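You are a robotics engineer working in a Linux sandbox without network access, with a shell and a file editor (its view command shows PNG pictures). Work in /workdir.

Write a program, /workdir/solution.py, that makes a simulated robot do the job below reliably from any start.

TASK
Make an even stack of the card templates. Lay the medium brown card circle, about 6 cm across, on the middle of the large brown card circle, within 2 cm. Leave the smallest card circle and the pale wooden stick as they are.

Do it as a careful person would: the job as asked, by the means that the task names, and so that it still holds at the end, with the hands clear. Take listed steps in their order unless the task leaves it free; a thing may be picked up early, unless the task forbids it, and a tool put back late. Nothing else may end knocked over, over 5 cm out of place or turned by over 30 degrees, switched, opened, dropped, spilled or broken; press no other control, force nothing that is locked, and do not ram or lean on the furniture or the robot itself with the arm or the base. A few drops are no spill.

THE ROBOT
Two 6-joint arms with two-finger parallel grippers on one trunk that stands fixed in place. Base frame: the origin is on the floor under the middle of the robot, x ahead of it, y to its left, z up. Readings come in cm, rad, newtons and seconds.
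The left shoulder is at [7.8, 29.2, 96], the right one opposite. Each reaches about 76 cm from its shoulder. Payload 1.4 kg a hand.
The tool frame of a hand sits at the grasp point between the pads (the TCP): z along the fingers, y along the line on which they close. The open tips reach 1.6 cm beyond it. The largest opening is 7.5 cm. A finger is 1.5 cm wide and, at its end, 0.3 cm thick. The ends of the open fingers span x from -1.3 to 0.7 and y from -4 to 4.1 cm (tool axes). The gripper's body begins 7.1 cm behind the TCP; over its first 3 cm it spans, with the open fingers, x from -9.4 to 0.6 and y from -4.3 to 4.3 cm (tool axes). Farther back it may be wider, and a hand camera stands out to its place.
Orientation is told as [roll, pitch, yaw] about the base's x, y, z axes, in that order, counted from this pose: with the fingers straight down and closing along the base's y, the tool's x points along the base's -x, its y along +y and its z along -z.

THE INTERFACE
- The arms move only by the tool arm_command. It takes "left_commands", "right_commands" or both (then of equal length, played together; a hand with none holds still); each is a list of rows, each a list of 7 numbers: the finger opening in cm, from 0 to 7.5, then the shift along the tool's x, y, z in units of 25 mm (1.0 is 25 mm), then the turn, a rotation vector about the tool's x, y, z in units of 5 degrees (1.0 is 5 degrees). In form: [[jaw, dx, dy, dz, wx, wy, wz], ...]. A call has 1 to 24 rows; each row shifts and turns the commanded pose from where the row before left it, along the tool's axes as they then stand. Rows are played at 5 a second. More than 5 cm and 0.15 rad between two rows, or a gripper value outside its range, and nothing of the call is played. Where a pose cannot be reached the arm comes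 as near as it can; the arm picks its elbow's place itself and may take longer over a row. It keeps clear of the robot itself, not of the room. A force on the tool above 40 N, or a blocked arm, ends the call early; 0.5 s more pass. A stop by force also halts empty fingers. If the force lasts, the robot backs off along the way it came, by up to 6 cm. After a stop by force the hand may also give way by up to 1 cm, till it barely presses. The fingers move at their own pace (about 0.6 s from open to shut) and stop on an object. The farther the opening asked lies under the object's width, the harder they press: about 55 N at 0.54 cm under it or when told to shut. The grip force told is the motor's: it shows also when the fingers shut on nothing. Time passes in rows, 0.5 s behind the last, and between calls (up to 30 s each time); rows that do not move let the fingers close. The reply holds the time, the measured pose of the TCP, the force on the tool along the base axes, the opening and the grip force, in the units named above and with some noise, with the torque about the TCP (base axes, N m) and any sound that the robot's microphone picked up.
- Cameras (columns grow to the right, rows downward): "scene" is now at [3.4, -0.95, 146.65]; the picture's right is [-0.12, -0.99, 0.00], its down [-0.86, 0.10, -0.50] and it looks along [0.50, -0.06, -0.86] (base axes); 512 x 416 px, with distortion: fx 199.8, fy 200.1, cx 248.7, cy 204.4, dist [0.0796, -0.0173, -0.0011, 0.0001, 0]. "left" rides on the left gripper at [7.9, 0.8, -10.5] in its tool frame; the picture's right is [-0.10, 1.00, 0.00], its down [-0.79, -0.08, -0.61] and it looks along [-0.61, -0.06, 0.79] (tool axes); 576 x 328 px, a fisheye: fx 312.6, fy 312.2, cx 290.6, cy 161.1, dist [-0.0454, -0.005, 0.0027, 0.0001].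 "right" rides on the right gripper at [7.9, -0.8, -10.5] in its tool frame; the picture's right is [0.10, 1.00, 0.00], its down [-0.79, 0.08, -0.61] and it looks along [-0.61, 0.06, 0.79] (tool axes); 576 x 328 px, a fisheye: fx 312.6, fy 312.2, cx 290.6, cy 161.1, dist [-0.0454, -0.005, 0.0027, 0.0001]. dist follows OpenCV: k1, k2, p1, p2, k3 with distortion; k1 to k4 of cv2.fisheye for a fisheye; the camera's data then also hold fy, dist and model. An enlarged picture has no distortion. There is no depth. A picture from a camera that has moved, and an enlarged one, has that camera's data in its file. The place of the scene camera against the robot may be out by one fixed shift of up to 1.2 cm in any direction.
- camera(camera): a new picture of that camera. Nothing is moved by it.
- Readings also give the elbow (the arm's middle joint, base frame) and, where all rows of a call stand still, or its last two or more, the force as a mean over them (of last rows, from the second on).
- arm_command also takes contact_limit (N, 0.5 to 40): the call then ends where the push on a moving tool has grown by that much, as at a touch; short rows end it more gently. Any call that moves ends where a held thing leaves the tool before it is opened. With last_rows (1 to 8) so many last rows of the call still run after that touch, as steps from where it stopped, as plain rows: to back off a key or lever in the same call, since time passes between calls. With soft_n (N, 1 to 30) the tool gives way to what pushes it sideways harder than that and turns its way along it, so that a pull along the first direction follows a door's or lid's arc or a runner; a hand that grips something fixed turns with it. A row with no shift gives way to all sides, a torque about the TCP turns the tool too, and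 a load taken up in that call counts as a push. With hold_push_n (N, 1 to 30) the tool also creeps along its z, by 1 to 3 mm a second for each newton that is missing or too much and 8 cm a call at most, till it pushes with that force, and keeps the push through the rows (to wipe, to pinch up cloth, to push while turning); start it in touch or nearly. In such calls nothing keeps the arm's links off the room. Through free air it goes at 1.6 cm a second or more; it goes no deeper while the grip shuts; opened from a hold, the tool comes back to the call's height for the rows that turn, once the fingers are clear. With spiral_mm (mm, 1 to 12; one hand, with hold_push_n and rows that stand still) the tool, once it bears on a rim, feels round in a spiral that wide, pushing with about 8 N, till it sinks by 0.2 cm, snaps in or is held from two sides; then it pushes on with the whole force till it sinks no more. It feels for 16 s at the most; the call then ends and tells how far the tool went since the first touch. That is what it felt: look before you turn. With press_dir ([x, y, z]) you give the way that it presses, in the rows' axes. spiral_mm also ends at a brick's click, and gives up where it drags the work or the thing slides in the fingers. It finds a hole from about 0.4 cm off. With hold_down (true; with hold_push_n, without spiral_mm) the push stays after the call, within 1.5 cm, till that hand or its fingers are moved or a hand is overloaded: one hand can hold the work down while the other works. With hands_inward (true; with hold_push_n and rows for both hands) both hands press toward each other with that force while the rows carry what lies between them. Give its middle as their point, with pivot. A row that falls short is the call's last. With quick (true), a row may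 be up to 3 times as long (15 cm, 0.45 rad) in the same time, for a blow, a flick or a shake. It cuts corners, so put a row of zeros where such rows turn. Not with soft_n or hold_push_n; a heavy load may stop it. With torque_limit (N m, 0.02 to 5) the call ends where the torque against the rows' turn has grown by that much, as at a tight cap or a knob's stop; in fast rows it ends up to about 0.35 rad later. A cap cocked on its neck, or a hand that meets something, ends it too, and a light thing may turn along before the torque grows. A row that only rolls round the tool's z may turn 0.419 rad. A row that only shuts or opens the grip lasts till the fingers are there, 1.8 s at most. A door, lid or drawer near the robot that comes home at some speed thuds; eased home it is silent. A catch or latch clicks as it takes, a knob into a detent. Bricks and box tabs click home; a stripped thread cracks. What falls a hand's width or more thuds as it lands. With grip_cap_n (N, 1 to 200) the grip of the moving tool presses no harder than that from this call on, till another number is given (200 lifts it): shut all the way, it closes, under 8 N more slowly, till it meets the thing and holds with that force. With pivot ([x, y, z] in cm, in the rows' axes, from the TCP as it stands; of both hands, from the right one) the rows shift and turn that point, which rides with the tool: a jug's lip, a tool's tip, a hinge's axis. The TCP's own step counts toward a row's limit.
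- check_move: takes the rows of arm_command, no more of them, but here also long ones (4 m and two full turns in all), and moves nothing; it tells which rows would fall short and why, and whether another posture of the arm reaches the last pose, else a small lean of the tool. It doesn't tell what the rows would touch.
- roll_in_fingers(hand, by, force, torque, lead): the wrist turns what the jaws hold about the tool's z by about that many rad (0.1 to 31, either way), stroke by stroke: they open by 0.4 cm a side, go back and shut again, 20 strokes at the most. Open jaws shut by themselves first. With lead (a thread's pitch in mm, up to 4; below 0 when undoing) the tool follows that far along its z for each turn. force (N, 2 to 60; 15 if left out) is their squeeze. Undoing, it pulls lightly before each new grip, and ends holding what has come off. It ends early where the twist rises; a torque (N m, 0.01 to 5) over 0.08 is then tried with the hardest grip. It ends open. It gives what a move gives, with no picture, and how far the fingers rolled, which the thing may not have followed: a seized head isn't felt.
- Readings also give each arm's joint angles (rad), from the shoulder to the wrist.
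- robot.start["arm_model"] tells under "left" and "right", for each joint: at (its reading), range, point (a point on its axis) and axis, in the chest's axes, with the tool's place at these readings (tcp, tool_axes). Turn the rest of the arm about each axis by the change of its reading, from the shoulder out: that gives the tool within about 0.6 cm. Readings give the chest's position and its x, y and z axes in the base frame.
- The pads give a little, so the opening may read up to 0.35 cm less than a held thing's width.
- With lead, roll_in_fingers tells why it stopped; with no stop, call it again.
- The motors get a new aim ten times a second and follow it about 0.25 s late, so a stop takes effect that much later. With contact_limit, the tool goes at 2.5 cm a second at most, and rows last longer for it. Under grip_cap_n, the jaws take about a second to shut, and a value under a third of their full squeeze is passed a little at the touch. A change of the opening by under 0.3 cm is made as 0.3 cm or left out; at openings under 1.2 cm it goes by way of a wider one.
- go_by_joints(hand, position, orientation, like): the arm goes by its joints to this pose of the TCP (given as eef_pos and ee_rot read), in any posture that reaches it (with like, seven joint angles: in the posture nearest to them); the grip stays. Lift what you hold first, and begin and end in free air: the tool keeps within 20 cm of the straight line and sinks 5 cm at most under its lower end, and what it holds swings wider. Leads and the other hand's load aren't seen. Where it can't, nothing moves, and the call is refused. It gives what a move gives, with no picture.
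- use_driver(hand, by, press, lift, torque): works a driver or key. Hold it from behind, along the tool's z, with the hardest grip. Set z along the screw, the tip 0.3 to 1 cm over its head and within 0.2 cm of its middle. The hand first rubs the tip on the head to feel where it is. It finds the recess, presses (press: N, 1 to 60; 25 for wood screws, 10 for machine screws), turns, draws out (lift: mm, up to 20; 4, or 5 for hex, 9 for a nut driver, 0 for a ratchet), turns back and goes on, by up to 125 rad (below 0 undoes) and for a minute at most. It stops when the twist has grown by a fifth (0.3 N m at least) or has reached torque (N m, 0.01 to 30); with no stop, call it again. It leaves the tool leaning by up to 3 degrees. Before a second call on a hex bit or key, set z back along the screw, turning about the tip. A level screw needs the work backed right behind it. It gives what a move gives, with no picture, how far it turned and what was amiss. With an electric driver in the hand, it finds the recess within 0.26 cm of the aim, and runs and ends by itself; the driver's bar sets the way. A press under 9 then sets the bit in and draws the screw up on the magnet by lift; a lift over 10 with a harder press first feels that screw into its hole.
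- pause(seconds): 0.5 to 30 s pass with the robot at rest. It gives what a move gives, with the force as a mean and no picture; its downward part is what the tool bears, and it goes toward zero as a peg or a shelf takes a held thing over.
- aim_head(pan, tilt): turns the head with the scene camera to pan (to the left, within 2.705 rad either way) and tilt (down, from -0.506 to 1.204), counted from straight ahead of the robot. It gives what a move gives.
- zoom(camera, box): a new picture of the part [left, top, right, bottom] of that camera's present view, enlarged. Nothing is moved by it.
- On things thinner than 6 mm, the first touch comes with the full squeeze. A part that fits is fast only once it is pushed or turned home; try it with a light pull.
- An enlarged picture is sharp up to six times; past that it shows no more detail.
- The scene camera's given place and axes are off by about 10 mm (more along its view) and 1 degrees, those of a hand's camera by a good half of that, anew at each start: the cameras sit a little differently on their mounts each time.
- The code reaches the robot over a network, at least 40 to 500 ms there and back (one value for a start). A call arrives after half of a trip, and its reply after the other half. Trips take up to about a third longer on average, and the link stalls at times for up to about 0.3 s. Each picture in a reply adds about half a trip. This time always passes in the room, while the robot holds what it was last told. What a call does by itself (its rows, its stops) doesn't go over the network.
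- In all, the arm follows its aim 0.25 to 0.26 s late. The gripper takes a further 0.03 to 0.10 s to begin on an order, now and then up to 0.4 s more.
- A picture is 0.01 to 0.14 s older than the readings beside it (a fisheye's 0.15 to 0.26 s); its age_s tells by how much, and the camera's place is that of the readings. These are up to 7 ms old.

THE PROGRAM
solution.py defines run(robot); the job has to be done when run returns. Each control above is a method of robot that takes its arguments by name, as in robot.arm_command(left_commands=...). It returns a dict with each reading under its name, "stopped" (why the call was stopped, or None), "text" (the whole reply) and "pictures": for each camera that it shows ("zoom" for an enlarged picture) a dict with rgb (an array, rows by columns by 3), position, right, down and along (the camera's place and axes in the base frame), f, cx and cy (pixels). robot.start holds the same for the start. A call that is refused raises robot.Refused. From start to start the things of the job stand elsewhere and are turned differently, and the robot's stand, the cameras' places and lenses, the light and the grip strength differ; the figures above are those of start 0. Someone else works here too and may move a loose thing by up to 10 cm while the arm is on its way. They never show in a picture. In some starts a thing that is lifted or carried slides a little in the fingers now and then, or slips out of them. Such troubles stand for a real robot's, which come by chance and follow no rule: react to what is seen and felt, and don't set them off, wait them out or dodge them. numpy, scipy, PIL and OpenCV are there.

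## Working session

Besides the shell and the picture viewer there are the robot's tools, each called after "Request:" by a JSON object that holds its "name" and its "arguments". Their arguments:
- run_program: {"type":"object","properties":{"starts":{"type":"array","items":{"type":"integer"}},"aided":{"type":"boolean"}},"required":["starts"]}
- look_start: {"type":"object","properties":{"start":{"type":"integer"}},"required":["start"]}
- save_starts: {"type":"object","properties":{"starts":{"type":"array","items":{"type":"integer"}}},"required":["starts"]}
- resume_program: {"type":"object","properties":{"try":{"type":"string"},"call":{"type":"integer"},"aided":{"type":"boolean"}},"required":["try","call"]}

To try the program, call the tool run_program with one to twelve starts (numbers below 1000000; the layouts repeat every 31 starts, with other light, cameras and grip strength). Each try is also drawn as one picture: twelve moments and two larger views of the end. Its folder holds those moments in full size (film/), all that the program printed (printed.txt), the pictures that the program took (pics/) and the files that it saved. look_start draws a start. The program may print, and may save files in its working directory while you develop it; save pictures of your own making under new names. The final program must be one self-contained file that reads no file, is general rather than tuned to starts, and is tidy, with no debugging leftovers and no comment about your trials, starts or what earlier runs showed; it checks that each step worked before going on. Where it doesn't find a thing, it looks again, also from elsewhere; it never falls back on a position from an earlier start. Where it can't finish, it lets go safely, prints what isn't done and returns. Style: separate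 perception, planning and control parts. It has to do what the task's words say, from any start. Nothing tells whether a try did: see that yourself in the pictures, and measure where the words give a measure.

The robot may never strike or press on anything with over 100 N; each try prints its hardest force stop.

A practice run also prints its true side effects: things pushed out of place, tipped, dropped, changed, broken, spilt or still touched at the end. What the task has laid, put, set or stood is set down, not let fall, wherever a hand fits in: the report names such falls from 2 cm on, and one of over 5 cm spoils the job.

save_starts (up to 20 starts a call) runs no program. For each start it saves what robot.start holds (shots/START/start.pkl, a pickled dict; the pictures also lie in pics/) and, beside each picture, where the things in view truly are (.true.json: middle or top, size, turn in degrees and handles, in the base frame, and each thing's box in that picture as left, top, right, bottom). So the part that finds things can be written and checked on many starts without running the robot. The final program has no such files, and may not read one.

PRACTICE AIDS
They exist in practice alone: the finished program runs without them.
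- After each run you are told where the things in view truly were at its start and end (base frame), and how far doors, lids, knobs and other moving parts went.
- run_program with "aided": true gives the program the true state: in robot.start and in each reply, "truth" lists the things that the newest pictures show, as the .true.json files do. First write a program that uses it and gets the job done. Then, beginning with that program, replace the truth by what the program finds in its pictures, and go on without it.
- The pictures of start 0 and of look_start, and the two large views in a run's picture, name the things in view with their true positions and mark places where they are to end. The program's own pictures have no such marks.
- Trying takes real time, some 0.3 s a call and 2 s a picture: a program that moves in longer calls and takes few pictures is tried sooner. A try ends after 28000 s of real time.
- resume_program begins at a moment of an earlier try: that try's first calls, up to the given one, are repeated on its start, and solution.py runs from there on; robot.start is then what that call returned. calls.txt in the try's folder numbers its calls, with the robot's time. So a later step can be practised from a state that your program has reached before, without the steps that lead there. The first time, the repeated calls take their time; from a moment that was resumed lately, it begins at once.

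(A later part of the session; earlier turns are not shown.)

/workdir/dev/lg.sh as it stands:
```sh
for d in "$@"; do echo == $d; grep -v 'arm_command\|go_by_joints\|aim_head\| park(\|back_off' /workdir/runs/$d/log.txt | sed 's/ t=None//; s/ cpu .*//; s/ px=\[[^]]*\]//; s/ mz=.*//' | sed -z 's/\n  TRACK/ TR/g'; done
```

Request:
{"name": "run_program", "arguments": {"starts": [12,0,13,15], "aided": true}}

```text
start 12: the program ran to its end; ended at 107 s after 100 calls; force stops 0; side effects: none; picture: runs/028_start12/film.png
truly, at the start (base frame, cm): medium card circle middle [45.5, 9.3, 75.3], its own corners [[43.3, 11.5, 75.3], [43.3, 7.2, 75.3], [47.7, 7.2, 75.3], [47.7, 11.5, 75.3]], 100% lying open; large card circle middle [33.0, 0.0, 75.3], its own corners [[27.3, 5.7, 75.3], [27.3, -5.7, 75.3], [38.7, -5.7, 75.3], [38.7, 5.7, 75.3]], 100% lying open; wooden stuffing stick middle [47.5, -3.5, 75.9], turned 14.0 degrees; small card circle middle [49.6, 3.9, 75.3], its own corners [[48.2, 5.3, 75.3], [48.2, 2.5, 75.3], [50.9, 2.5, 75.3], [50.9, 5.3, 75.3]], 100% lying open; lilac felt sheet middle [31.4, 21.4, 75.4], its own corners [[21.8, 32.4, 75.3], [19.7, 10.8, 75.1], [40.6, 8.3, 75.4], [39.8, 34.8, 75.4]], 100% lying open; cutting mat middle [39.6, 15.6, 75.1], turned -90.0 degrees; short pencil middle [44.5, 19.5, 75.7], turned -78.0 degrees; pink felt sheet middle [32.2, 32.8, 75.4], its own corners [[20.8, 41.0, 75.1], [19.6, 27.8, 75.1], [39.0, 20.4, 75.5], [42.0, 47.1, 75.2]], 100% lying open; metal ruler middle [36.1, -13.3, 75.1], turned 14.0 degrees; purple felt offcut middle [50.6, 27.2, 75.5], its own corners [[47.3, 37.8, 75.4], [45.4, 17.1, 75.4], [57.5, 13.7, 75.4], [50.2, 40.2, 75.3]], 100% lying open; pink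 felt circle middle [30.0, -22.5, 75.1], its own corners [[27.9, -20.4, 75.1], [27.9, -24.6, 75.1], [32.1, -24.6, 75.1], [32.1, -20.4, 75.1]], 100% lying open; pink felt circle middle [22.8, -23.0, 75.1], its own corners [[20.7, -20.9, 75.1], [20.7, -25.1, 75.1], [24.9, -25.1, 75.1], [24.9, -20.9, 75.1]], 100% lying open; drawing compass middle [55.1, 29.9, 75.7], turned -90.0 degrees; small white felt dot middle [36.5, -23.5, 75.1], its own corners [[35.1, -22.1, 75.1], [35.1, -24.9, 75.1], [37.9, -24.9, 75.1], [37.9, -22.1, 75.1]], 100% lying open; doll leg middle [47.4, 44.6, 77.1], turned to -0.0 degrees (shut -12.0, open 85.0); lilac felt circle middle [30.0, -29.5, 75.1], its own corners [[27.9, -27.4, 75.1], [27.9, -31.6, 75.1], [32.1, -31.6, 75.1], [32.1, -27.4, 75.1]], 100% lying open
truly, at the end (base frame, cm): medium card circle middle [32.9, 0.0, 75.4], its own corners [[30.2, 1.4, 75.4], [31.5, -2.7, 75.4], [35.6, -1.4, 75.4], [34.3, 2.7, 75.4]], 100% lying open; large card circle middle [32.7, 0.0, 75.3], its own corners [[26.9, 5.7, 75.3], [27.0, -5.7, 75.3], [38.5, -5.6, 75.3], [38.4, 5.8, 75.3]], 100% lying open; wooden stuffing stick middle [47.4, -3.5, 75.9], turned 14.0 degrees; small card circle middle [49.5, 3.9, 75.3], its own corners [[48.2, 5.2, 75.3], [48.2, 2.5, 75.3], [50.9, 2.5, 75.3], [50.9, 5.2, 75.3]], 100% lying open; glue gun switch middle [30.0, -53.0, 87.6], slid to 0.0 (shut 0.0, open 1.2); lilac felt circle middle [30.0, -29.5, 75.1], its own corners [[27.9, -27.4, 75.1], [27.9, -31.6, 75.1], [32.1, -31.6, 75.1], [32.1, -27.4, 75.1]], 100% lying open; lilac felt circle middle [22.8, -30.0, 75.1], its own corners [[20.7, -27.9, 75.1], [20.7, -32.1, 75.1], [24.9, -32.1, 75.1], [24.9, -27.9, 75.1]], 100% lying open; pink felt sheet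 middle [32.2, 32.8, 75.4], its own corners [[20.7, 41.0, 75.1], [19.6, 27.8, 75.1], [39.0, 20.4, 75.5], [42.0, 47.1, 75.2]], 100% lying open; coral felt flower middle [28.8, -36.8, 75.1], its own corners [[27.1, -34.5, 75.1], [26.0, -37.7, 75.1], [31.6, -37.7, 75.1], [30.5, -34.5, 75.1]], 100% lying open; small purple felt dot middle [22.0, -36.0, 75.1], its own corners [[20.6, -34.6, 75.1], [20.6, -37.4, 75.1], [23.4, -37.4, 75.1], [23.4, -34.6, 75.1]], 100% lying open; glue gun trigger middle [30.0, -51.2, 82.1], slid to -0.0 (shut 0.0, open 1.2); light felt leaf middle [36.5, -32.1, 75.1], its own corners [[35.2, -29.5, 75.1], [35.8, -33.4, 75.1], [37.8, -34.5, 75.1], [37.2, -30.6, 75.1]], 100% lying open; pink felt circle middle [22.8, -23.0, 75.1], its own corners [[20.7, -20.9, 75.1], [20.7, -25.1, 75.1], [24.9, -25.1, 75.1], [24.9, -20.9, 75.1]], 100% lying open; pink felt circle middle [30.0, -22.5, 75.1], its own corners [[27.9, -20.4, 75.1], [27.9, -24.6, 75.1], [32.1, -24.6, 75.1], [32.1, -20.4, 75.1]], 100% lying open; pink felt flower middle [23.0, -42.0, 75.1], its own corners [[21.3, -39.7, 75.1], [20.2, -42.9, 75.1], [25.7, -42.9, 75.1], [24.7, -39.7, 75.1]], 100% lying open; lilac felt sheet middle [31.4, 21.4, 75.4], its own corners [[21.8, 32.4, 75.3], [19.7, 10.8, 75.1], [40.6, 8.3, 75.4], [39.8, 34.8, 75.4]], 100% lying open
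truly, parts that move: doll leg turns from -12 (shut) to 85 (open) degrees: -0 at the start, -0 to -0 on the way, -0 at the end; glue gun trigger slides from 0 (shut) to 12 (open) mm: -0 at the start, -0 to -0 on the way, -0 at the end; compass leg turns from 8 (shut) to 90 (open) degrees: 48.1 at the start, 48.1 to 48.1 on the way, 48.1 at the end; glue gun switch slides from 0 (shut) to 12 (open) mm: 0 at the start, 0 to 0 on the way, 0 at the end
The medium card lies 0.1 cm from the middle of the large one.

start 0: the program ran to its end; ended at 107 s after 81 calls; force stops 0; side effects: none; picture: runs/028_start0/film.png
truly, at the start (base frame, cm): medium card circle middle [55.5, -0.7, 75.3], its own corners [[53.3, 1.5, 75.3], [53.3, -2.8, 75.3], [57.7, -2.8, 75.3], [57.7, 1.5, 75.3]], 100% lying open; large card circle middle [43.0, -10.0, 75.3], its own corners [[37.3, -4.3, 75.3], [37.3, -15.7, 75.3], [48.7, -15.7, 75.3], [48.7, -4.3, 75.3]], 100% lying open; wooden stuffing stick middle [61.3, -8.5, 75.9], turned 71.0 degrees; small card circle middle [59.6, -6.1, 75.3], its own corners [[58.2, -4.7, 75.3], [58.2, -7.5, 75.3], [60.9, -7.5, 75.3], [60.9, -4.7, 75.3]], 100% lying open; lilac felt sheet middle [41.4, 11.4, 75.4], its own corners [[31.8, 22.4, 75.3], [29.7, 0.8, 75.1], [50.6, -1.7, 75.4], [49.8, 24.8, 75.4]], 100% lying open; pink felt sheet middle [42.2, 22.8, 75.4], its own corners [[30.7, 31.0, 75.1], [29.6, 17.8, 75.1], [49.0, 10.4, 75.5], [52.0, 37.1, 75.2]], 100% lying open; cutting mat middle [49.6, 5.6, 75.1], turned -90.0 degrees; short pencil middle [54.5, 9.5, 75.7], turned -78.0 degrees; purple felt offcut middle [60.6, 17.2, 75.5], its own corners [[57.3, 27.8, 75.4], [55.4, 7.1, 75.4], [67.5, 3.7, 75.4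], [60.2, 30.2, 75.3]], 100% lying open; drawing compass middle [65.1, 19.9, 75.7], turned -90.0 degrees; doll leg middle [57.4, 34.6, 77.1], turned to -0.0 degrees (shut -12.0, open 85.0); blue felt offcut middle [47.1, 41.1, 75.1], its own corners [[37.7, 36.6, 75.1], [35.5, 31.8, 75.1], [53.6, 33.7, 75.1], [54.7, 59.1, 75.1]], 100% lying open; metal ruler middle [46.1, -23.3, 75.1], turned 14.0 degrees; pink felt circle middle [32.8, -33.0, 75.1], its own corners [[30.7, -30.9, 75.1], [30.7, -35.1, 75.1], [34.9, -35.1, 75.1], [34.9, -30.9, 75.1]], 100% lying open; pink felt circle middle [40.0, -32.5, 75.1], its own corners [[37.9, -30.4, 75.1], [37.9, -34.6, 75.1], [42.1, -34.6, 75.1], [42.1, -30.4, 75.1]], 100% lying open; doll leg middle [66.1, 33.5, 77.1], turned to -0.1 degrees (shut -12.0, open 85.0)
truly, at the end (base frame, cm): medium card circle middle [42.6, -10.0, 75.4], its own corners [[40.3, -7.9, 75.4], [40.5, -12.2, 75.4], [44.8, -12.0, 75.4], [44.6, -7.7, 75.4]], 100% lying open; large card circle middle [42.8, -10.0, 75.3], its own corners [[37.0, -4.3, 75.3], [37.1, -15.8, 75.3], [48.5, -15.7, 75.3], [48.5, -4.3, 75.3]], 100% lying open; wooden stuffing stick middle [61.3, -8.5, 75.9], turned 71.0 degrees; small card circle middle [59.5, -6.1, 75.3], its own corners [[58.2, -4.8, 75.3], [58.2, -7.5, 75.3], [60.9, -7.5, 75.3], [60.9, -4.8, 75.3]], 100% lying open; pink felt circle middle [32.8, -33.0, 75.1], its own corners [[30.7, -30.9, 75.1], [30.7, -35.1, 75.1], [34.9, -35.1, 75.1], [34.9, -30.9, 75.1]], 100% lying open; lilac felt circle middle [32.8, -40.0, 75.1], its own corners [[30.7, -37.9, 75.1], [30.7, -42.1, 75.1], [34.9, -42.1, 75.1], [34.9, -37.9, 75.1]], 100% lying open; pink felt circle middle [40.0, -32.5, 75.1], its own corners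 [[37.9, -30.4, 75.1], [37.9, -34.6, 75.1], [42.1, -34.6, 75.1], [42.1, -30.4, 75.1]], 100% lying open; small purple felt dot middle [32.0, -46.0, 75.1], its own corners [[30.6, -44.6, 75.1], [30.6, -47.4, 75.1], [33.4, -47.4, 75.1], [33.4, -44.6, 75.1]], 100% lying open; lilac felt circle middle [40.0, -39.5, 75.1], its own corners [[37.9, -37.4, 75.1], [37.9, -41.6, 75.1], [42.1, -41.6, 75.1], [42.1, -37.4, 75.1]], 100% lying open; pink felt sheet middle [42.2, 22.8, 75.4], its own corners [[30.7, 31.0, 75.1], [29.6, 17.8, 75.1], [49.0, 10.4, 75.5], [52.0, 37.1, 75.2]], 100% lying open; coral felt flower middle [38.8, -46.8, 75.1], its own corners [[37.1, -44.5, 75.1], [36.0, -47.7, 75.1], [41.5, -47.7, 75.1], [40.5, -44.5, 75.1]], 100% lying open; small white felt dot middle [46.5, -33.5, 75.1], its own corners [[45.1, -32.1, 75.1], [45.1, -34.9, 75.1], [47.9, -34.9, 75.1], [47.9, -32.1, 75.1]], 100% lying open; pink felt flower middle [33.0, -52.0, 75.1], its own corners [[31.3, -49.7, 75.1], [30.2, -52.9, 75.1], [35.7, -52.9, 75.1], [34.7, -49.7, 75.1]], 100% lying open; metal ruler middle [46.1, -23.3, 75.1], turned 14.0 degrees; light felt leaf middle [46.5, -42.1, 75.1], its own corners [[45.1, -39.6, 75.1], [45.8, -43.4, 75.1], [47.8, -44.5, 75.1], [47.2, -40.6, 75.1]], 100% lying open; blue felt offcut middle [47.1, 41.1, 75.1], its own corners [[37.7, 36.6, 75.1], [35.5, 31.8, 75.1], [53.6, 33.7, 75.1], [54.7, 59.1, 75.1]], 100% lying open
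truly, parts that move: doll leg turns from -12 (shut) to 85 (open) degrees: -0 at the start, -0 to -0 on the way, -0 at the end; doll leg turns from -12 (shut) to 85 (open) degrees: -0.1 at the start, -0.1 to -0.1 on the way, -0.1 at the end; doll leg turns from -12 (shut) to 85 (open) degrees: -0 at the start, -0 to -0 on the way, -0 at the end; near doll arm turns from -40 (shut) to 170 (open) degrees: 0 at the start, 0 to 0 on the way, 0 at the end; doll ear turns from -60 (shut) to 60 (open) degrees: 0.1 at the start, 0.1 to 0.1 on the way, 0.1 at the end; compass leg turns from 8 (shut) to 90 (open) degrees: 48.1 at the start, 48.1 to 48.1 on the way, 48.1 at the end
The medium card lies 0.3 cm from the middle of the large one.

start 13: the program ran to its end; ended at 78 s after 92 calls; force stops 0; side effects: none; picture: runs/028_start13/film.png
truly, at the start (base frame, cm): medium card circle middle [45.5, 4.3, 75.3], its own corners [[43.3, 6.5, 75.3], [43.3, 2.2, 75.3], [47.7, 2.2, 75.3], [47.7, 6.5, 75.3]], 100% lying open; large card circle middle [33.0, -5.0, 75.3], its own corners [[27.3, 0.7, 75.3], [27.3, -10.7, 75.3], [38.7, -10.7, 75.3], [38.7, 0.7, 75.3]], 100% lying open; wooden stuffing stick middle [54.0, -7.9, 75.9], turned 95.0 degrees; small card circle middle [49.6, -1.1, 75.3], its own corners [[48.2, 0.3, 75.3], [48.2, -2.5, 75.3], [50.9, -2.5, 75.3], [50.9, 0.3, 75.3]], 100% lying open; metal ruler middle [36.1, -18.3, 75.1], turned 14.0 degrees; lilac felt sheet middle [31.4, 16.4, 75.4], its own corners [[21.8, 27.4, 75.3], [19.7, 5.8, 75.1], [40.6, 3.3, 75.4], [39.8, 29.8, 75.4]], 100% lying open; pink felt circle middle [30.0, -27.5, 75.1], its own corners [[27.9, -25.4, 75.1], [27.9, -29.6, 75.1], [32.1, -29.6,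 75.1], [32.1, -25.4, 75.1]], 100% lying open; small white felt dot middle [36.5, -28.5, 75.1], its own corners [[35.1, -27.1, 75.1], [35.1, -29.9, 75.1], [37.9, -29.9, 75.1], [37.9, -27.1, 75.1]], 100% lying open; cutting mat middle [39.6, 10.6, 75.1], turned -90.0 degrees; pink felt sheet middle [32.2, 27.8, 75.4], its own corners [[20.7, 36.0, 75.1], [19.6, 22.8, 75.1], [39.0, 15.4, 75.5], [42.0, 42.1, 75.2]], 100% lying open; pink felt circle middle [22.8, -28.0, 75.1], its own corners [[20.7, -25.9, 75.1], [20.7, -30.1, 75.1], [24.9, -30.1, 75.1], [24.9, -25.9, 75.1]], 100% lying open; short pencil middle [44.5, 14.5, 75.7], turned -78.0 degrees; lilac felt circle middle [30.0, -34.5, 75.1], its own corners [[27.9, -32.4, 75.1], [27.9, -36.6, 75.1], [32.1, -36.6, 75.1], [32.1, -32.4, 75.1]], 100% lying open; purple felt offcut middle [50.6, 22.2, 75.5], its own corners [[47.3, 32.8, 75.4], [45.4, 12.1, 75.4], [57.5, 8.7, 75.4], [50.2, 35.2, 75.3]], 100% lying open; lilac felt circle middle [22.8, -35.0, 75.1], its own corners [[20.7, -32.9, 75.1], [20.7, -37.1, 75.1], [24.9, -37.1, 75.1], [24.9, -32.9, 75.1]], 100% lying open; light felt leaf middle [36.5, -37.1, 75.1], its own corners [[35.2, -34.5, 75.1], [35.8, -38.4, 75.1], [37.8, -39.5, 75.1], [37.2, -35.6, 75.1]], 100% lying open
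truly, at the end (base frame, cm): medium card circle middle [32.9, -5.0, 75.4], its own corners [[31.1, -2.6, 75.4], [30.5, -6.9, 75.4], [34.8, -7.4, 75.4], [35.4, -3.1, 75.4]], 100% lying open; large card circle middle [32.8, -5.0, 75.3], its own corners [[27.1, 0.7, 75.3], [27.1, -10.8, 75.3], [38.5, -10.8, 75.3], [38.5, 0.7, 75.3]], 100% lying open; wooden stuffing stick middle [54.0, -7.9, 75.9], turned 95.0 degrees; small card circle middle [49.5, -1.1, 75.3], its own corners [[48.2, 0.3, 75.3], [48.2, -2.5, 75.3], [50.9, -2.5, 75.3], [50.9, 0.2, 75.3]], 100% lying open; lilac felt circle middle [30.0, -34.5, 75.1], its own corners [[27.9, -32.4, 75.1], [27.9, -36.6, 75.1], [32.1, -36.6, 75.1], [32.1, -32.4, 75.1]], 100% lying open; pink felt circle middle [30.0, -27.5, 75.1], its own corners [[27.9, -25.4, 75.1], [27.9, -29.6, 75.1], [32.1, -29.6, 75.1], [32.1, -25.4, 75.1]], 100% lying open; lilac felt circle middle [22.8, -35.0, 75.1], its own corners [[20.7, -32.9, 75.1], [20.7, -37.1, 75.1], [24.9, -37.1, 75.1], [24.9, -32.9, 75.1]], 100% lying open; pink felt circle middle [22.8, -28.0, 75.1], its own corners [[20.7, -25.9, 75.1], [20.7, -30.1, 75.1], [24.9, -30.1, 75.1], [24.9, -25.9, 75.1]], 100% lying open; pink felt sheet middle [32.2, 27.8, 75.4], its own corners [[20.7, 36.0, 75.1], [19.6, 22.8, 75.1], [39.0, 15.4, 75.5], [42.0, 42.1, 75.2]], 100% lying open; small white felt dot middle [36.5, -28.5, 75.1], its own corners [[35.1, -27.1, 75.1], [35.1, -29.9, 75.1], [37.9, -29.9, 75.1], [37.9, -27.1, 75.1]], 100% lying open; coral felt flower middle [28.8, -41.8, 75.1], its own corners [[27.1, -39.5, 75.1], [26.0, -42.7, 75.1], [31.5, -42.7, 75.1], [30.5, -39.5, 75.1]], 100% lying open; small purple felt dot middle [22.0, -41.0, 75.1], its own corners [[20.6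, -39.6, 75.1], [20.6, -42.4, 75.1], [23.4, -42.4, 75.1], [23.4, -39.6, 75.1]], 100% lying open; light felt leaf middle [36.5, -37.1, 75.1], its own corners [[35.2, -34.5, 75.1], [35.8, -38.4, 75.1], [37.8, -39.5, 75.1], [37.2, -35.6, 75.1]], 100% lying open; glue gun switch middle [30.0, -58.0, 87.6], slid to 0.0 (shut 0.0, open 1.2); pink felt flower middle [23.0, -47.0, 75.1], its own corners [[21.3, -44.7, 75.1], [20.2, -47.9, 75.1], [25.7, -47.9, 75.1], [24.7, -44.7, 75.1]], 100% lying open; lilac felt sheet middle [31.4, 16.4, 75.4], its own corners [[21.8, 27.4, 75.3], [19.7, 5.8, 75.1], [40.6, 3.3, 75.4], [39.8, 29.7, 75.4]], 100% lying open
truly, parts that move: doll leg turns from -12 (shut) to 85 (open) degrees: -0 at the start, -0 to -0 on the way, -0 at the end; compass leg turns from 8 (shut) to 90 (open) degrees: 48.1 at the start, 48.1 to 48.1 on the way, 48.1 at the end; glue gun switch slides from 0 (shut) to 12 (open) mm: 0 at the start, 0 to 0 on the way, 0 at the end
The medium card lies 0.2 cm from the middle of the large one.

start 15: the program ran to its end; ended at 128 s after 125 calls; force stops 0; side effects: none; picture: runs/028_start15/film.png
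truly, at the start (base frame, cm): medium card circle middle [45.5, -0.7, 75.3], its own corners [[43.3, 1.5, 75.3], [43.3, -2.8, 75.3], [47.7, -2.8, 75.3], [47.7, 1.5, 75.3]], 100% lying open; large card circle middle [33.0, -10.0, 75.3], its own corners [[27.3, -4.3, 75.3], [27.3, -15.7, 75.3], [38.7, -15.7, 75.3], [38.7, -4.3, 75.3]], 100% lying open; wooden stuffing stick middle [49.4, -15.0, 75.9], turned 1.0 degrees; small card circle middle [49.6, -6.1, 75.3], its own corners [[48.2, -4.7, 75.3], [48.2, -7.5, 75.3], [50.9, -7.5, 75.3], [50.9, -4.7, 75.3]], 100% lying open; metal ruler middle [36.1, -23.3, 75.1], turned 14.0 degrees; lilac felt sheet middle [31.4, 11.4, 75.4], its own corners [[21.8, 22.4, 75.3], [19.7, 0.8, 75.1], [40.6, -1.7, 75.4], [39.8, 24.8, 75.4]], 100% lying open; pink felt sheet middle [32.2, 22.8, 75.4], its own corners [[20.7, 31.0, 75.1], [19.6, 17.8, 75.1], [39.0, 10.4, 75.5], [42.0, 37.1, 75.2]], 100% lying open; small white felt dot middle [36.5, -33.5, 75.1], its own corners [[35.1, -32.1, 75.1], [35.1, -34.9, 75.1], [37.9, -34.9, 75.1], [37.9, -32.1, 75.1]], 100% lying open; pink felt circle middle [30.0, -32.5, 75.1], its own corners [[27.9, -30.4, 75.1], [27.9, -34.6, 75.1], [32.1, -34.6, 75.1], [32.1, -30.4, 75.1]], 100% lying open; cutting mat middle [39.6, 5.6, 75.1], turned -90.0 degrees; short pencil middle [44.5, 9.5, 75.7], turned -78.0 degrees; pink felt circle middle [22.8, -33.0, 75.1], its own corners [[20.7, -30.9, 75.1], [20.7, -35.1, 75.1], [24.9, -35.1, 75.1], [24.9, -30.9, 75.1]], 100% lying open; lilac felt circle middle [30.0, -39.5, 75.1], its own corners [[27.9, -37.4, 75.1], [27.9, -41.6, 75.1], [32.1, -41.6, 75.1], [32.1, -37.4, 75.1]], 100% lying open; doll bonnet middle [51.0, -37.4, 75.8], its own corners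 [[45.6, -31.6, 75.1], [45.6, -43.4, 75.1], [56.4, -43.4, 75.1], [56.4, -31.6, 75.1]], 94% lying open; purple felt offcut middle [50.6, 17.2, 75.5], its own corners [[47.3, 27.8, 75.4], [45.4, 7.1, 75.4], [57.5, 3.7, 75.4], [50.2, 30.2, 75.3]], 100% lying open; light felt leaf middle [36.5, -42.1, 75.1], its own corners [[35.1, -39.5, 75.1], [35.8, -43.4, 75.1], [37.8, -44.5, 75.1], [37.2, -40.6, 75.1]], 100% lying open
truly, at the end (base frame, cm): medium card circle middle [32.7, -10.2, 75.4], its own corners [[31.4, -7.4, 75.4], [30.0, -11.5, 75.4], [34.1, -12.9, 75.4], [35.5, -8.8, 75.4]], 100% lying open; large card circle middle [32.6, -10.2, 75.3], its own corners [[27.0, -4.4, 75.3], [26.7, -15.8, 75.3], [38.2, -16.1, 75.3], [38.4, -4.6, 75.3]], 100% lying open; wooden stuffing stick middle [49.3, -15.0, 75.9], turned 1.0 degrees; small card circle middle [49.5, -6.2, 75.3], its own corners [[48.2, -4.8, 75.3], [48.2, -7.5, 75.3], [50.9, -7.5, 75.3], [50.9, -4.8, 75.3]], 100% lying open; pink felt circle middle [30.0, -32.5, 75.1], its own corners [[27.9, -30.4, 75.1], [27.9, -34.6, 75.1], [32.1, -34.6, 75.1], [32.1, -30.4, 75.1]], 100% lying open; pink felt circle middle [22.8, -33.0, 75.1], its own corners [[20.7, -30.9, 75.1], [20.7, -35.1, 75.1], [24.9, -35.1, 75.1], [24.9, -30.9, 75.1]], 100% lying open; lilac felt circle middle [30.0, -39.5, 75.1], its own corners [[27.9, -37.4, 75.1], [27.9, -41.6, 75.1], [32.1, -41.6, 75.1], [32.1, -37.4, 75.1]], 100% lying open; lilac felt circle middle [22.8, -40.0, 75.1], its own corners [[20.7, -37.9, 75.1], [20.7, -42.1, 75.1], [24.9, -42.1, 75.1], [24.9, -37.9, 75.1]], 100% lying open; small white felt dot middle [36.5, -33.5, 75.1], its own corners [[35.1, -32.1, 75.1], [35.1, -34.9, 75.1], [37.9, -34.9, 75.1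], [37.9, -32.1, 75.1]], 100% lying open; pink felt sheet middle [32.2, 22.8, 75.4], its own corners [[20.7, 31.0, 75.1], [19.6, 17.8, 75.1], [39.0, 10.4, 75.5], [42.0, 37.1, 75.2]], 100% lying open; metal ruler middle [36.1, -23.3, 75.1], turned 14.0 degrees; blue felt offcut middle [37.1, 41.1, 75.1], its own corners [[27.7, 36.6, 75.1], [25.5, 31.8, 75.1], [43.6, 33.7, 75.1], [44.7, 59.1, 75.1]], 100% lying open; light felt leaf middle [36.5, -42.1, 75.1], its own corners [[35.1, -39.5, 75.1], [35.8, -43.4, 75.1], [37.8, -44.5, 75.1], [37.2, -40.6, 75.1]], 100% lying open; small purple felt dot middle [22.0, -46.0, 75.1], its own corners [[20.6, -44.6, 75.1], [20.6, -47.4, 75.1], [23.4, -47.4, 75.1], [23.4, -44.6, 75.1]], 100% lying open; coral felt flower middle [28.8, -46.8, 75.1], its own corners [[27.1, -44.5, 75.1], [26.0, -47.7, 75.1], [31.5, -47.7, 75.1], [30.5, -44.5, 75.1]], 100% lying open; doll leg middle [47.4, 34.6, 77.1], turned to -0.0 degrees (shut -12.0, open 85.0)
truly, parts that move: doll leg turns from -12 (shut) to 85 (open) degrees: -0 at the start, -0 to -0 on the way, -0 at the end; doll ear turns from -60 (shut) to 60 (open) degrees: 0.1 at the start, 0.1 to 0.1 on the way, 0.1 at the end; compass leg turns from 8 (shut) to 90 (open) degrees: 48.1 at the start, 48.1 to 48.1 on the way, 48.1 at the end
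Setback: the medium card pushed the large one instead of riding up.
The medium card lies 0.2 cm from the middle of the large one.
```

```bash
cd /workdir; bash dev/lg.sh 028_start15 | sed 's/ h=.*sup/ sup/' | grep -v "check_move\|-> False"| cut -c1-170 | head -75; for d in 028_start12 028_start0 028_start13; do echo $d; grep -A14 "press(10" runs/$d/log.txt | grep "TRUE\|TRACK\|arm_c" | cut -c1-130;  grep -e "-> True" runs/$d/log.txt; grep -c -e "-> False" runs/$d/log.txt; done
```

```text
== 028_start15
   [6] camera TRUE L=(33.00,-10.00) M-L=(12.50,9.30) |15.58|
   [7] zoom TRUE L=(33.00,-10.00) M-L=(12.50,9.30) |15.58|
SURVEY L=(35.95,-9.70) r=8.26 M-L=(12.80,9.58) r=3.08
 stack(.)
   plan_route (11.42,7.93) (10.04,6.27) (9.88,3.33) (2.10,1.31)
   can_press left ['(50.86,1.19)', '(49.47,-0.46)', '(48.09,-2.11)', '(38.05,-8.39)'] z=[ 0.06 -0.5  -0.86] x=[-0.69  0.61 -0.39] -> True
 approach(left, ., ., True, (2.10,1.31))
   [9] camera TRUE L=(33.00,-10.00) M-L=(12.50,9.30) |15.58|
left come_near((50.86,1.19), .)
   [11] camera TRUE L=(33.00,-10.00) M-L=(12.50,9.30) |15.58| TR L=(32.92,-10.86) M-L=(12.84,9.60) |16.03| tip-M=(4.22,8.63) |9.60| sup=[0.7 1. ]
   [13] camera TRUE L=(33.00,-10.00) M-L=(12.50,9.30) |15.58| TR L=(32.74,-10.53) M-L=(12.82,9.47) |15.94| tip-M=(2.63,0.84) |2.76| sup=[0.65 1.  ]
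   [14] zoom TRUE L=(33.00,-10.00) M-L=(12.50,9.30) |15.58|
   has_changed False
 set_down(left, ., True, (2.10,1.31), 0.25)
left land((47.66,0.26), 75.33, 3.00)
   [21] camera TRUE L=(33.00,-10.00) M-L=(12.50,9.30) |15.58| TR L=(32.63,-10.00) M-L=(12.78,9.51) |15.93| tip-M=(2.19,0.76) |2.31| sup=[0.72 0.91]
 cross_rim(left, ., .)
left drag((-1.36,-1.59), 2.00)
   [25] camera TRUE L=(33.00,-10.00) M-L=(11.10,8.00) |13.68| TR L=(32.48,-10.02) M-L=(11.41,8.10) |13.99| tip-M=(2.27,0.58) |2.35| sup=[0.68 0.92]
left drag((-1.38,-1.83), 2.00)
   [28] camera TRUE L=(33.00,-10.00) M-L=(9.80,6.30) |11.65| TR L=(32.54,-10.02) M-L=(10.03,6.38) |11.89| tip-M=(2.30,0.51) |2.36| sup=[0.65 0.9 ]
left press(10.00)
left drag((-0.15,-3.06), 1.50)
   [34] camera TRUE L=(32.80,-10.20) M-L=(10.20,4.60) |11.19| TR L=(32.10,-10.06) M-L=(10.44,4.58) |11.40| tip-M=(2.47,-0.20) |2.48| sup=[0.53 0.88]
left press(3.00)
 withdraw(left, ., .)
left drag((0.85,0.37))
PRINT Setback: the medium card pushed the large one instead of riding up.
left lift(2.00)
   [45] camera TRUE L=(32.80,-10.20) M-L=(10.50,4.60) |11.46|
   [46] zoom TRUE L=(32.80,-10.20) M-L=(10.50,4.60) |11.46|
SURVEY L=(35.74,-9.89) r=8.25 M-L=(10.82,4.74) r=3.07
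 stack(.)
   plan_route (10.81,4.77) (10.80,4.81) (10.23,1.91) (2.25,1.00)
   can_press left ['(48.81,-4.15)', '(48.80,-4.12)', '(48.79,-4.08)', '(37.99,-8.89)'] z=[ 0.06 -0.52 -0.85] x=[-0.58  0.68 -0.45] -> True
 approach(left, ., ., True, (2.25,1.00))
   [48] camera TRUE L=(32.80,-10.20) M-L=(10.50,4.60) |11.46|
left come_near((48.81,-4.15), .)
   [50] camera TRUE L=(32.80,-10.20) M-L=(10.50,4.60) |11.46| TR L=(32.74,-10.75) M-L=(10.80,4.73) |11.79| tip-M=(4.39,8.19) |9.30| sup=[0.68 1.  ]
   [52] camera TRUE L=(32.80,-10.20) M-L=(10.50,4.60) |11.46| TR L=(32.50,-10.49) M-L=(10.78,4.63) |11.73| tip-M=(2.42,0.72) |2.53| sup=[0.64 1.  ]
   [53] zoom TRUE L=(32.80,-10.20) M-L=(10.50,4.60) |11.46|
   has_changed False
 set_down(left, ., True, (2.25,1.00), 0.25)
left land((45.54,-4.86), 75.41, 3.00)
   [60] camera TRUE L=(32.80,-10.20) M-L=(10.60,4.50) |11.52| TR L=(32.47,-10.04) M-L=(10.85,4.57) |11.77| tip-M=(2.16,0.61) |2.24| sup=[0.63 0.93]
 cross_rim(left, ., .)
left press(12.00)
left drag((-0.61,-2.66), 1.50)
   [65] camera TRUE L=(32.80,-10.20) M-L=(10.30,2.30) |10.55| TR L=(32.25,-10.18) M-L=(10.56,2.17) |10.78| tip-M=(2.14,0.72) |2.26| sup=[0.47 0.73]
left press(3.00)
 slide_to_middle(left, right, .)
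left drag((-1.43,-0.29), 2.00)
   [70] camera TRUE L=(32.80,-10.20) M-L=(9.10,2.00) |9.32| TR L=(32.36,-10.04) M-L=(9.28,1.94) |9.48| tip-M=(2.16,0.63) |2.25| sup=[0.5  0.68]
   holder_options 49 options
   can_press right ['(27.05,-13.33)'] z=[ 0.16  0.1  -0.98] x=[-0.4   0.92  0.03] -> True
 approach(right, ., ., False, (-5.31,-3.30))
   [85] camera TRUE L=(32.80,-10.20) M-L=(9.00,2.00) |9.22|
right come_near((27.05,-13.33), .)
   [87] camera TRUE L=(32.80,-10.20) M-L=(9.00,2.00) |9.22| TR L=(33.32,-9.48) M-L=(9.28,1.94) |9.48| tip-M=(-17.30,-7.04) |18.68| sup=[0.55]
   [89] camera TRUE L=(32.80,-10.20) M-L=(9.00,2.00) |9.22| TR L=(33.21,-9.72) M-L=(9.28,1.94) |9.48| tip-M=(-14.02,-4.82) |14.82| sup=[0.49]
 set_down(right, ., False, (-5.31,-3.30), 0.70)
right land((27.90,-13.02), 75.03, 3.00)
   [96] camera TRUE L=(32.80,-10.20) M-L=(8.90,2.00) |9.12| TR L=(32.98,-9.53) M-L=(9.28,1.94) |9.48| tip-M=(-14.42,-5.42) |15.40| sup=[0.49]
right press(6.00)
left drag(0, 2.00)
   [98] camera TRUE L=(32.80,-10.20) M-L=(8.90,2.00) |9.12| TR L=(32.48,-10.01) M-L=(9.16,1.91) |9.35| tip-M=(2.17,0.63) |2.26| sup=[0.45 0.67]
left drag((-2.29,-0.48), 2.00)
   [101] camera TRUE L=(32.70,-10.20) M-L=(7.00,1.50) |7.16|
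   find_outline (39.36,-9.06) TR L=(32.28,-9.95) M-L=(6.92,1.34) |7.05| tip-M=(2.43,0.68) |2.52| sup=[0.52]
   find_outline (39.20,-8.61)
left drag((-3.44,-0.67), 1.30)
   [106] camera TRUE L=(32.70,-10.20) M-L=(3.60,0.80) |3.69|
   find_outline (35.92,-9.09) TR L=(32.29,-9.86) M-L=(3.63,0.76) |3.71| tip-M=(2.28,0.49) |2.33| sup=[0.68]
left drag((-3.43,-0.72), 1.30)
028_start12
   [32] arm_command t=37.6 l n=6 tip=[44.35  7.86 75.56] F=[0.0, -1.3, 8.1] w=0.0
   [33] arm_command t=40.2 l n=9 tip=[44.18  7.12 75.57] F=[-2.7, 6.7, 10.8] w=0.0
   [34] arm_command t=41.7 l n=4 tip=[44.11  5.88 75.58] F=[-4.3, 7.3, 11.9] w=0.0
   [35] arm_command t=43.1 l n=3 tip=[44.04  4.84 75.59] F=[-2.6, 6.6, 11.6] w=0.0
   [36] camera t=None TRUE L=(33.00,0.00) M-L=(9.90,3.40) |10.47| mz=75.4 lz=75.3
  TRACK L=(32.53,-0.45) M-L=(10.06,3.40) |10.62| tip-M=(1.45,1.89) |2.38| h=75.59 tilt=[ 1.63 -2.56] yaw=-2.6 range=13.67 px=[302.
   [37] arm_command t=45.5 l n=6 tip=[44.26  5.08 75.71] F=[4.5, -1.0, 4.8] w=0.0
   [38] arm_command t=47.5 l n=6 tip=[43.6   4.71 75.75] F=[5.5, -1.0, 2.2] w=0.0
   [39] arm_command t=48.6 l n=2 tip=[42.97  4.63 75.75] F=[5.7, -1.8, 2.6] w=0.0
   [40] camera t=None TRUE L=(33.00,0.00) M-L=(8.80,3.00) |9.30| mz=75.4 lz=75.3
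   can_press left ['(49.77,10.94)', '(48.41,9.30)', '(47.06,7.65)', '(37.15,1.46)'] z=[-0.02 -0.38 -0.92] x=[-0.72  0.64 -0.25] -> True cpu 0.0
   can_press right ['(27.74,-4.14)'] z=[ 0.15  0.12 -0.98] x=[-0.57  0.82  0.01] -> True cpu 0.0
13
028_start0
   [28] arm_command t=37.9 l n=12 tip=[54.33 -2.32 75.65] F=[-2.4, 1.7, 9.5] w=0.0
   [29] arm_command t=40.5 l n=9 tip=[54.19 -3.22 75.68] F=[-1.3, 6.1, 12.0] w=0.0
   [30] arm_command t=42.2 l n=4 tip=[54.31 -4.6  75.68] F=[-2.6, 6.8, 12.1] w=0.0
   [31] arm_command t=43.7 l n=3 tip=[54.23 -5.17 75.72] F=[-2.1, 6.0, 11.4] w=0.0
   [32] camera t=None TRUE L=(43.00,-10.00) M-L=(10.00,3.70) |10.66| mz=75.4 lz=75.3
  TRACK L=(42.45,-10.46) M-L=(10.12,3.64) |10.75| tip-M=(1.67,1.64) |2.34| h=75.72 tilt=[-0.1   1.15] yaw=1.3 range=13.86 px=[301.
   [33] arm_command t=47.5 l n=12 tip=[54.56 -4.96 75.99] F=[3.6, -2.3, 4.2] w=0.0
   [34] arm_command t=49.6 l n=6 tip=[53.67 -5.39 75.99] F=[4.1, -0.3, 2.3] w=0.0
   [35] arm_command t=50.6 l n=1 tip=[53.14 -5.46 75.99] F=[6.8, -1.6, 3.3] w=0.0
   [36] camera t=None TRUE L=(43.00,-10.00) M-L=(8.70,3.30) |9.30| mz=75.4 lz=75.3
   can_press left ['(59.06,0.86)', '(57.73,-0.80)', '(56.40,-2.45)', '(46.42,-8.68)'] z=[ 0.33 -0.55 -0.77] x=[-0.59  0.52 -0.62] -> True cpu 0.0
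   can_press right ['(37.79,-14.32)'] z=[ 0.15  0.12 -0.98] x=[-0.19  0.98  0.09] -> True cpu 0.0
0
028_start13
   [29] arm_command t=28.2 l n=8 tip=[44.9   1.76 75.42] F=[-3.6, 1.5, 9.3] w=0.0
   [30] arm_command t=30.6 l n=9 tip=[44.8   0.87 75.44] F=[-2.6, 6.1, 11.6] w=0.0
   [31] arm_command t=31.9 l n=4 tip=[44.86 -0.36 75.48] F=[-4.1, 7.3, 11.2] w=0.0
   [32] arm_command t=33.1 l n=3 tip=[44.94 -1.53 75.49] F=[-5.2, 7.5, 11.9] w=0.0
   [33] camera t=None TRUE L=(33.00,-5.00) M-L=(9.70,3.50) |10.31| mz=75.4 lz=75.3
  TRACK L=(32.49,-5.68) M-L=(10.12,3.53) |10.72| tip-M=(2.33,0.62) |2.41| h=75.49 tilt=[0.3  0.66] yaw=0.7 range=14.65 px=[303.5 1
   [34] arm_command t=35.0 l n=6 tip=[45.07 -1.38 75.62] F=[3.1, -1.5, 4.2] w=0.0
   [35] arm_command t=36.6 l n=5 tip=[44.3  -1.77 75.68] F=[6.7, -1.4, 2.4] w=0.0
   [36] arm_command t=37.3 l n=1 tip=[44.1  -1.7  75.69] F=[6.4, -3.1, 1.8] w=0.0
   [37] camera t=None TRUE L=(33.00,-5.00) M-L=(8.80,3.20) |9.36| mz=75.4 lz=75.3
   can_press left ['(50.12,5.42)', '(48.65,3.77)', '(47.18,2.13)', '(36.95,-4.26)'] z=[ 0.02 -0.45 -0.89] x=[-0.71  0.62 -0.33] -> True cpu 0.0
   can_press right ['(27.57,-9.67)'] z=[ 0.15  0.12 -0.98] x=[-0.47  0.88  0.04] -> True cpu 0.0
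11
```

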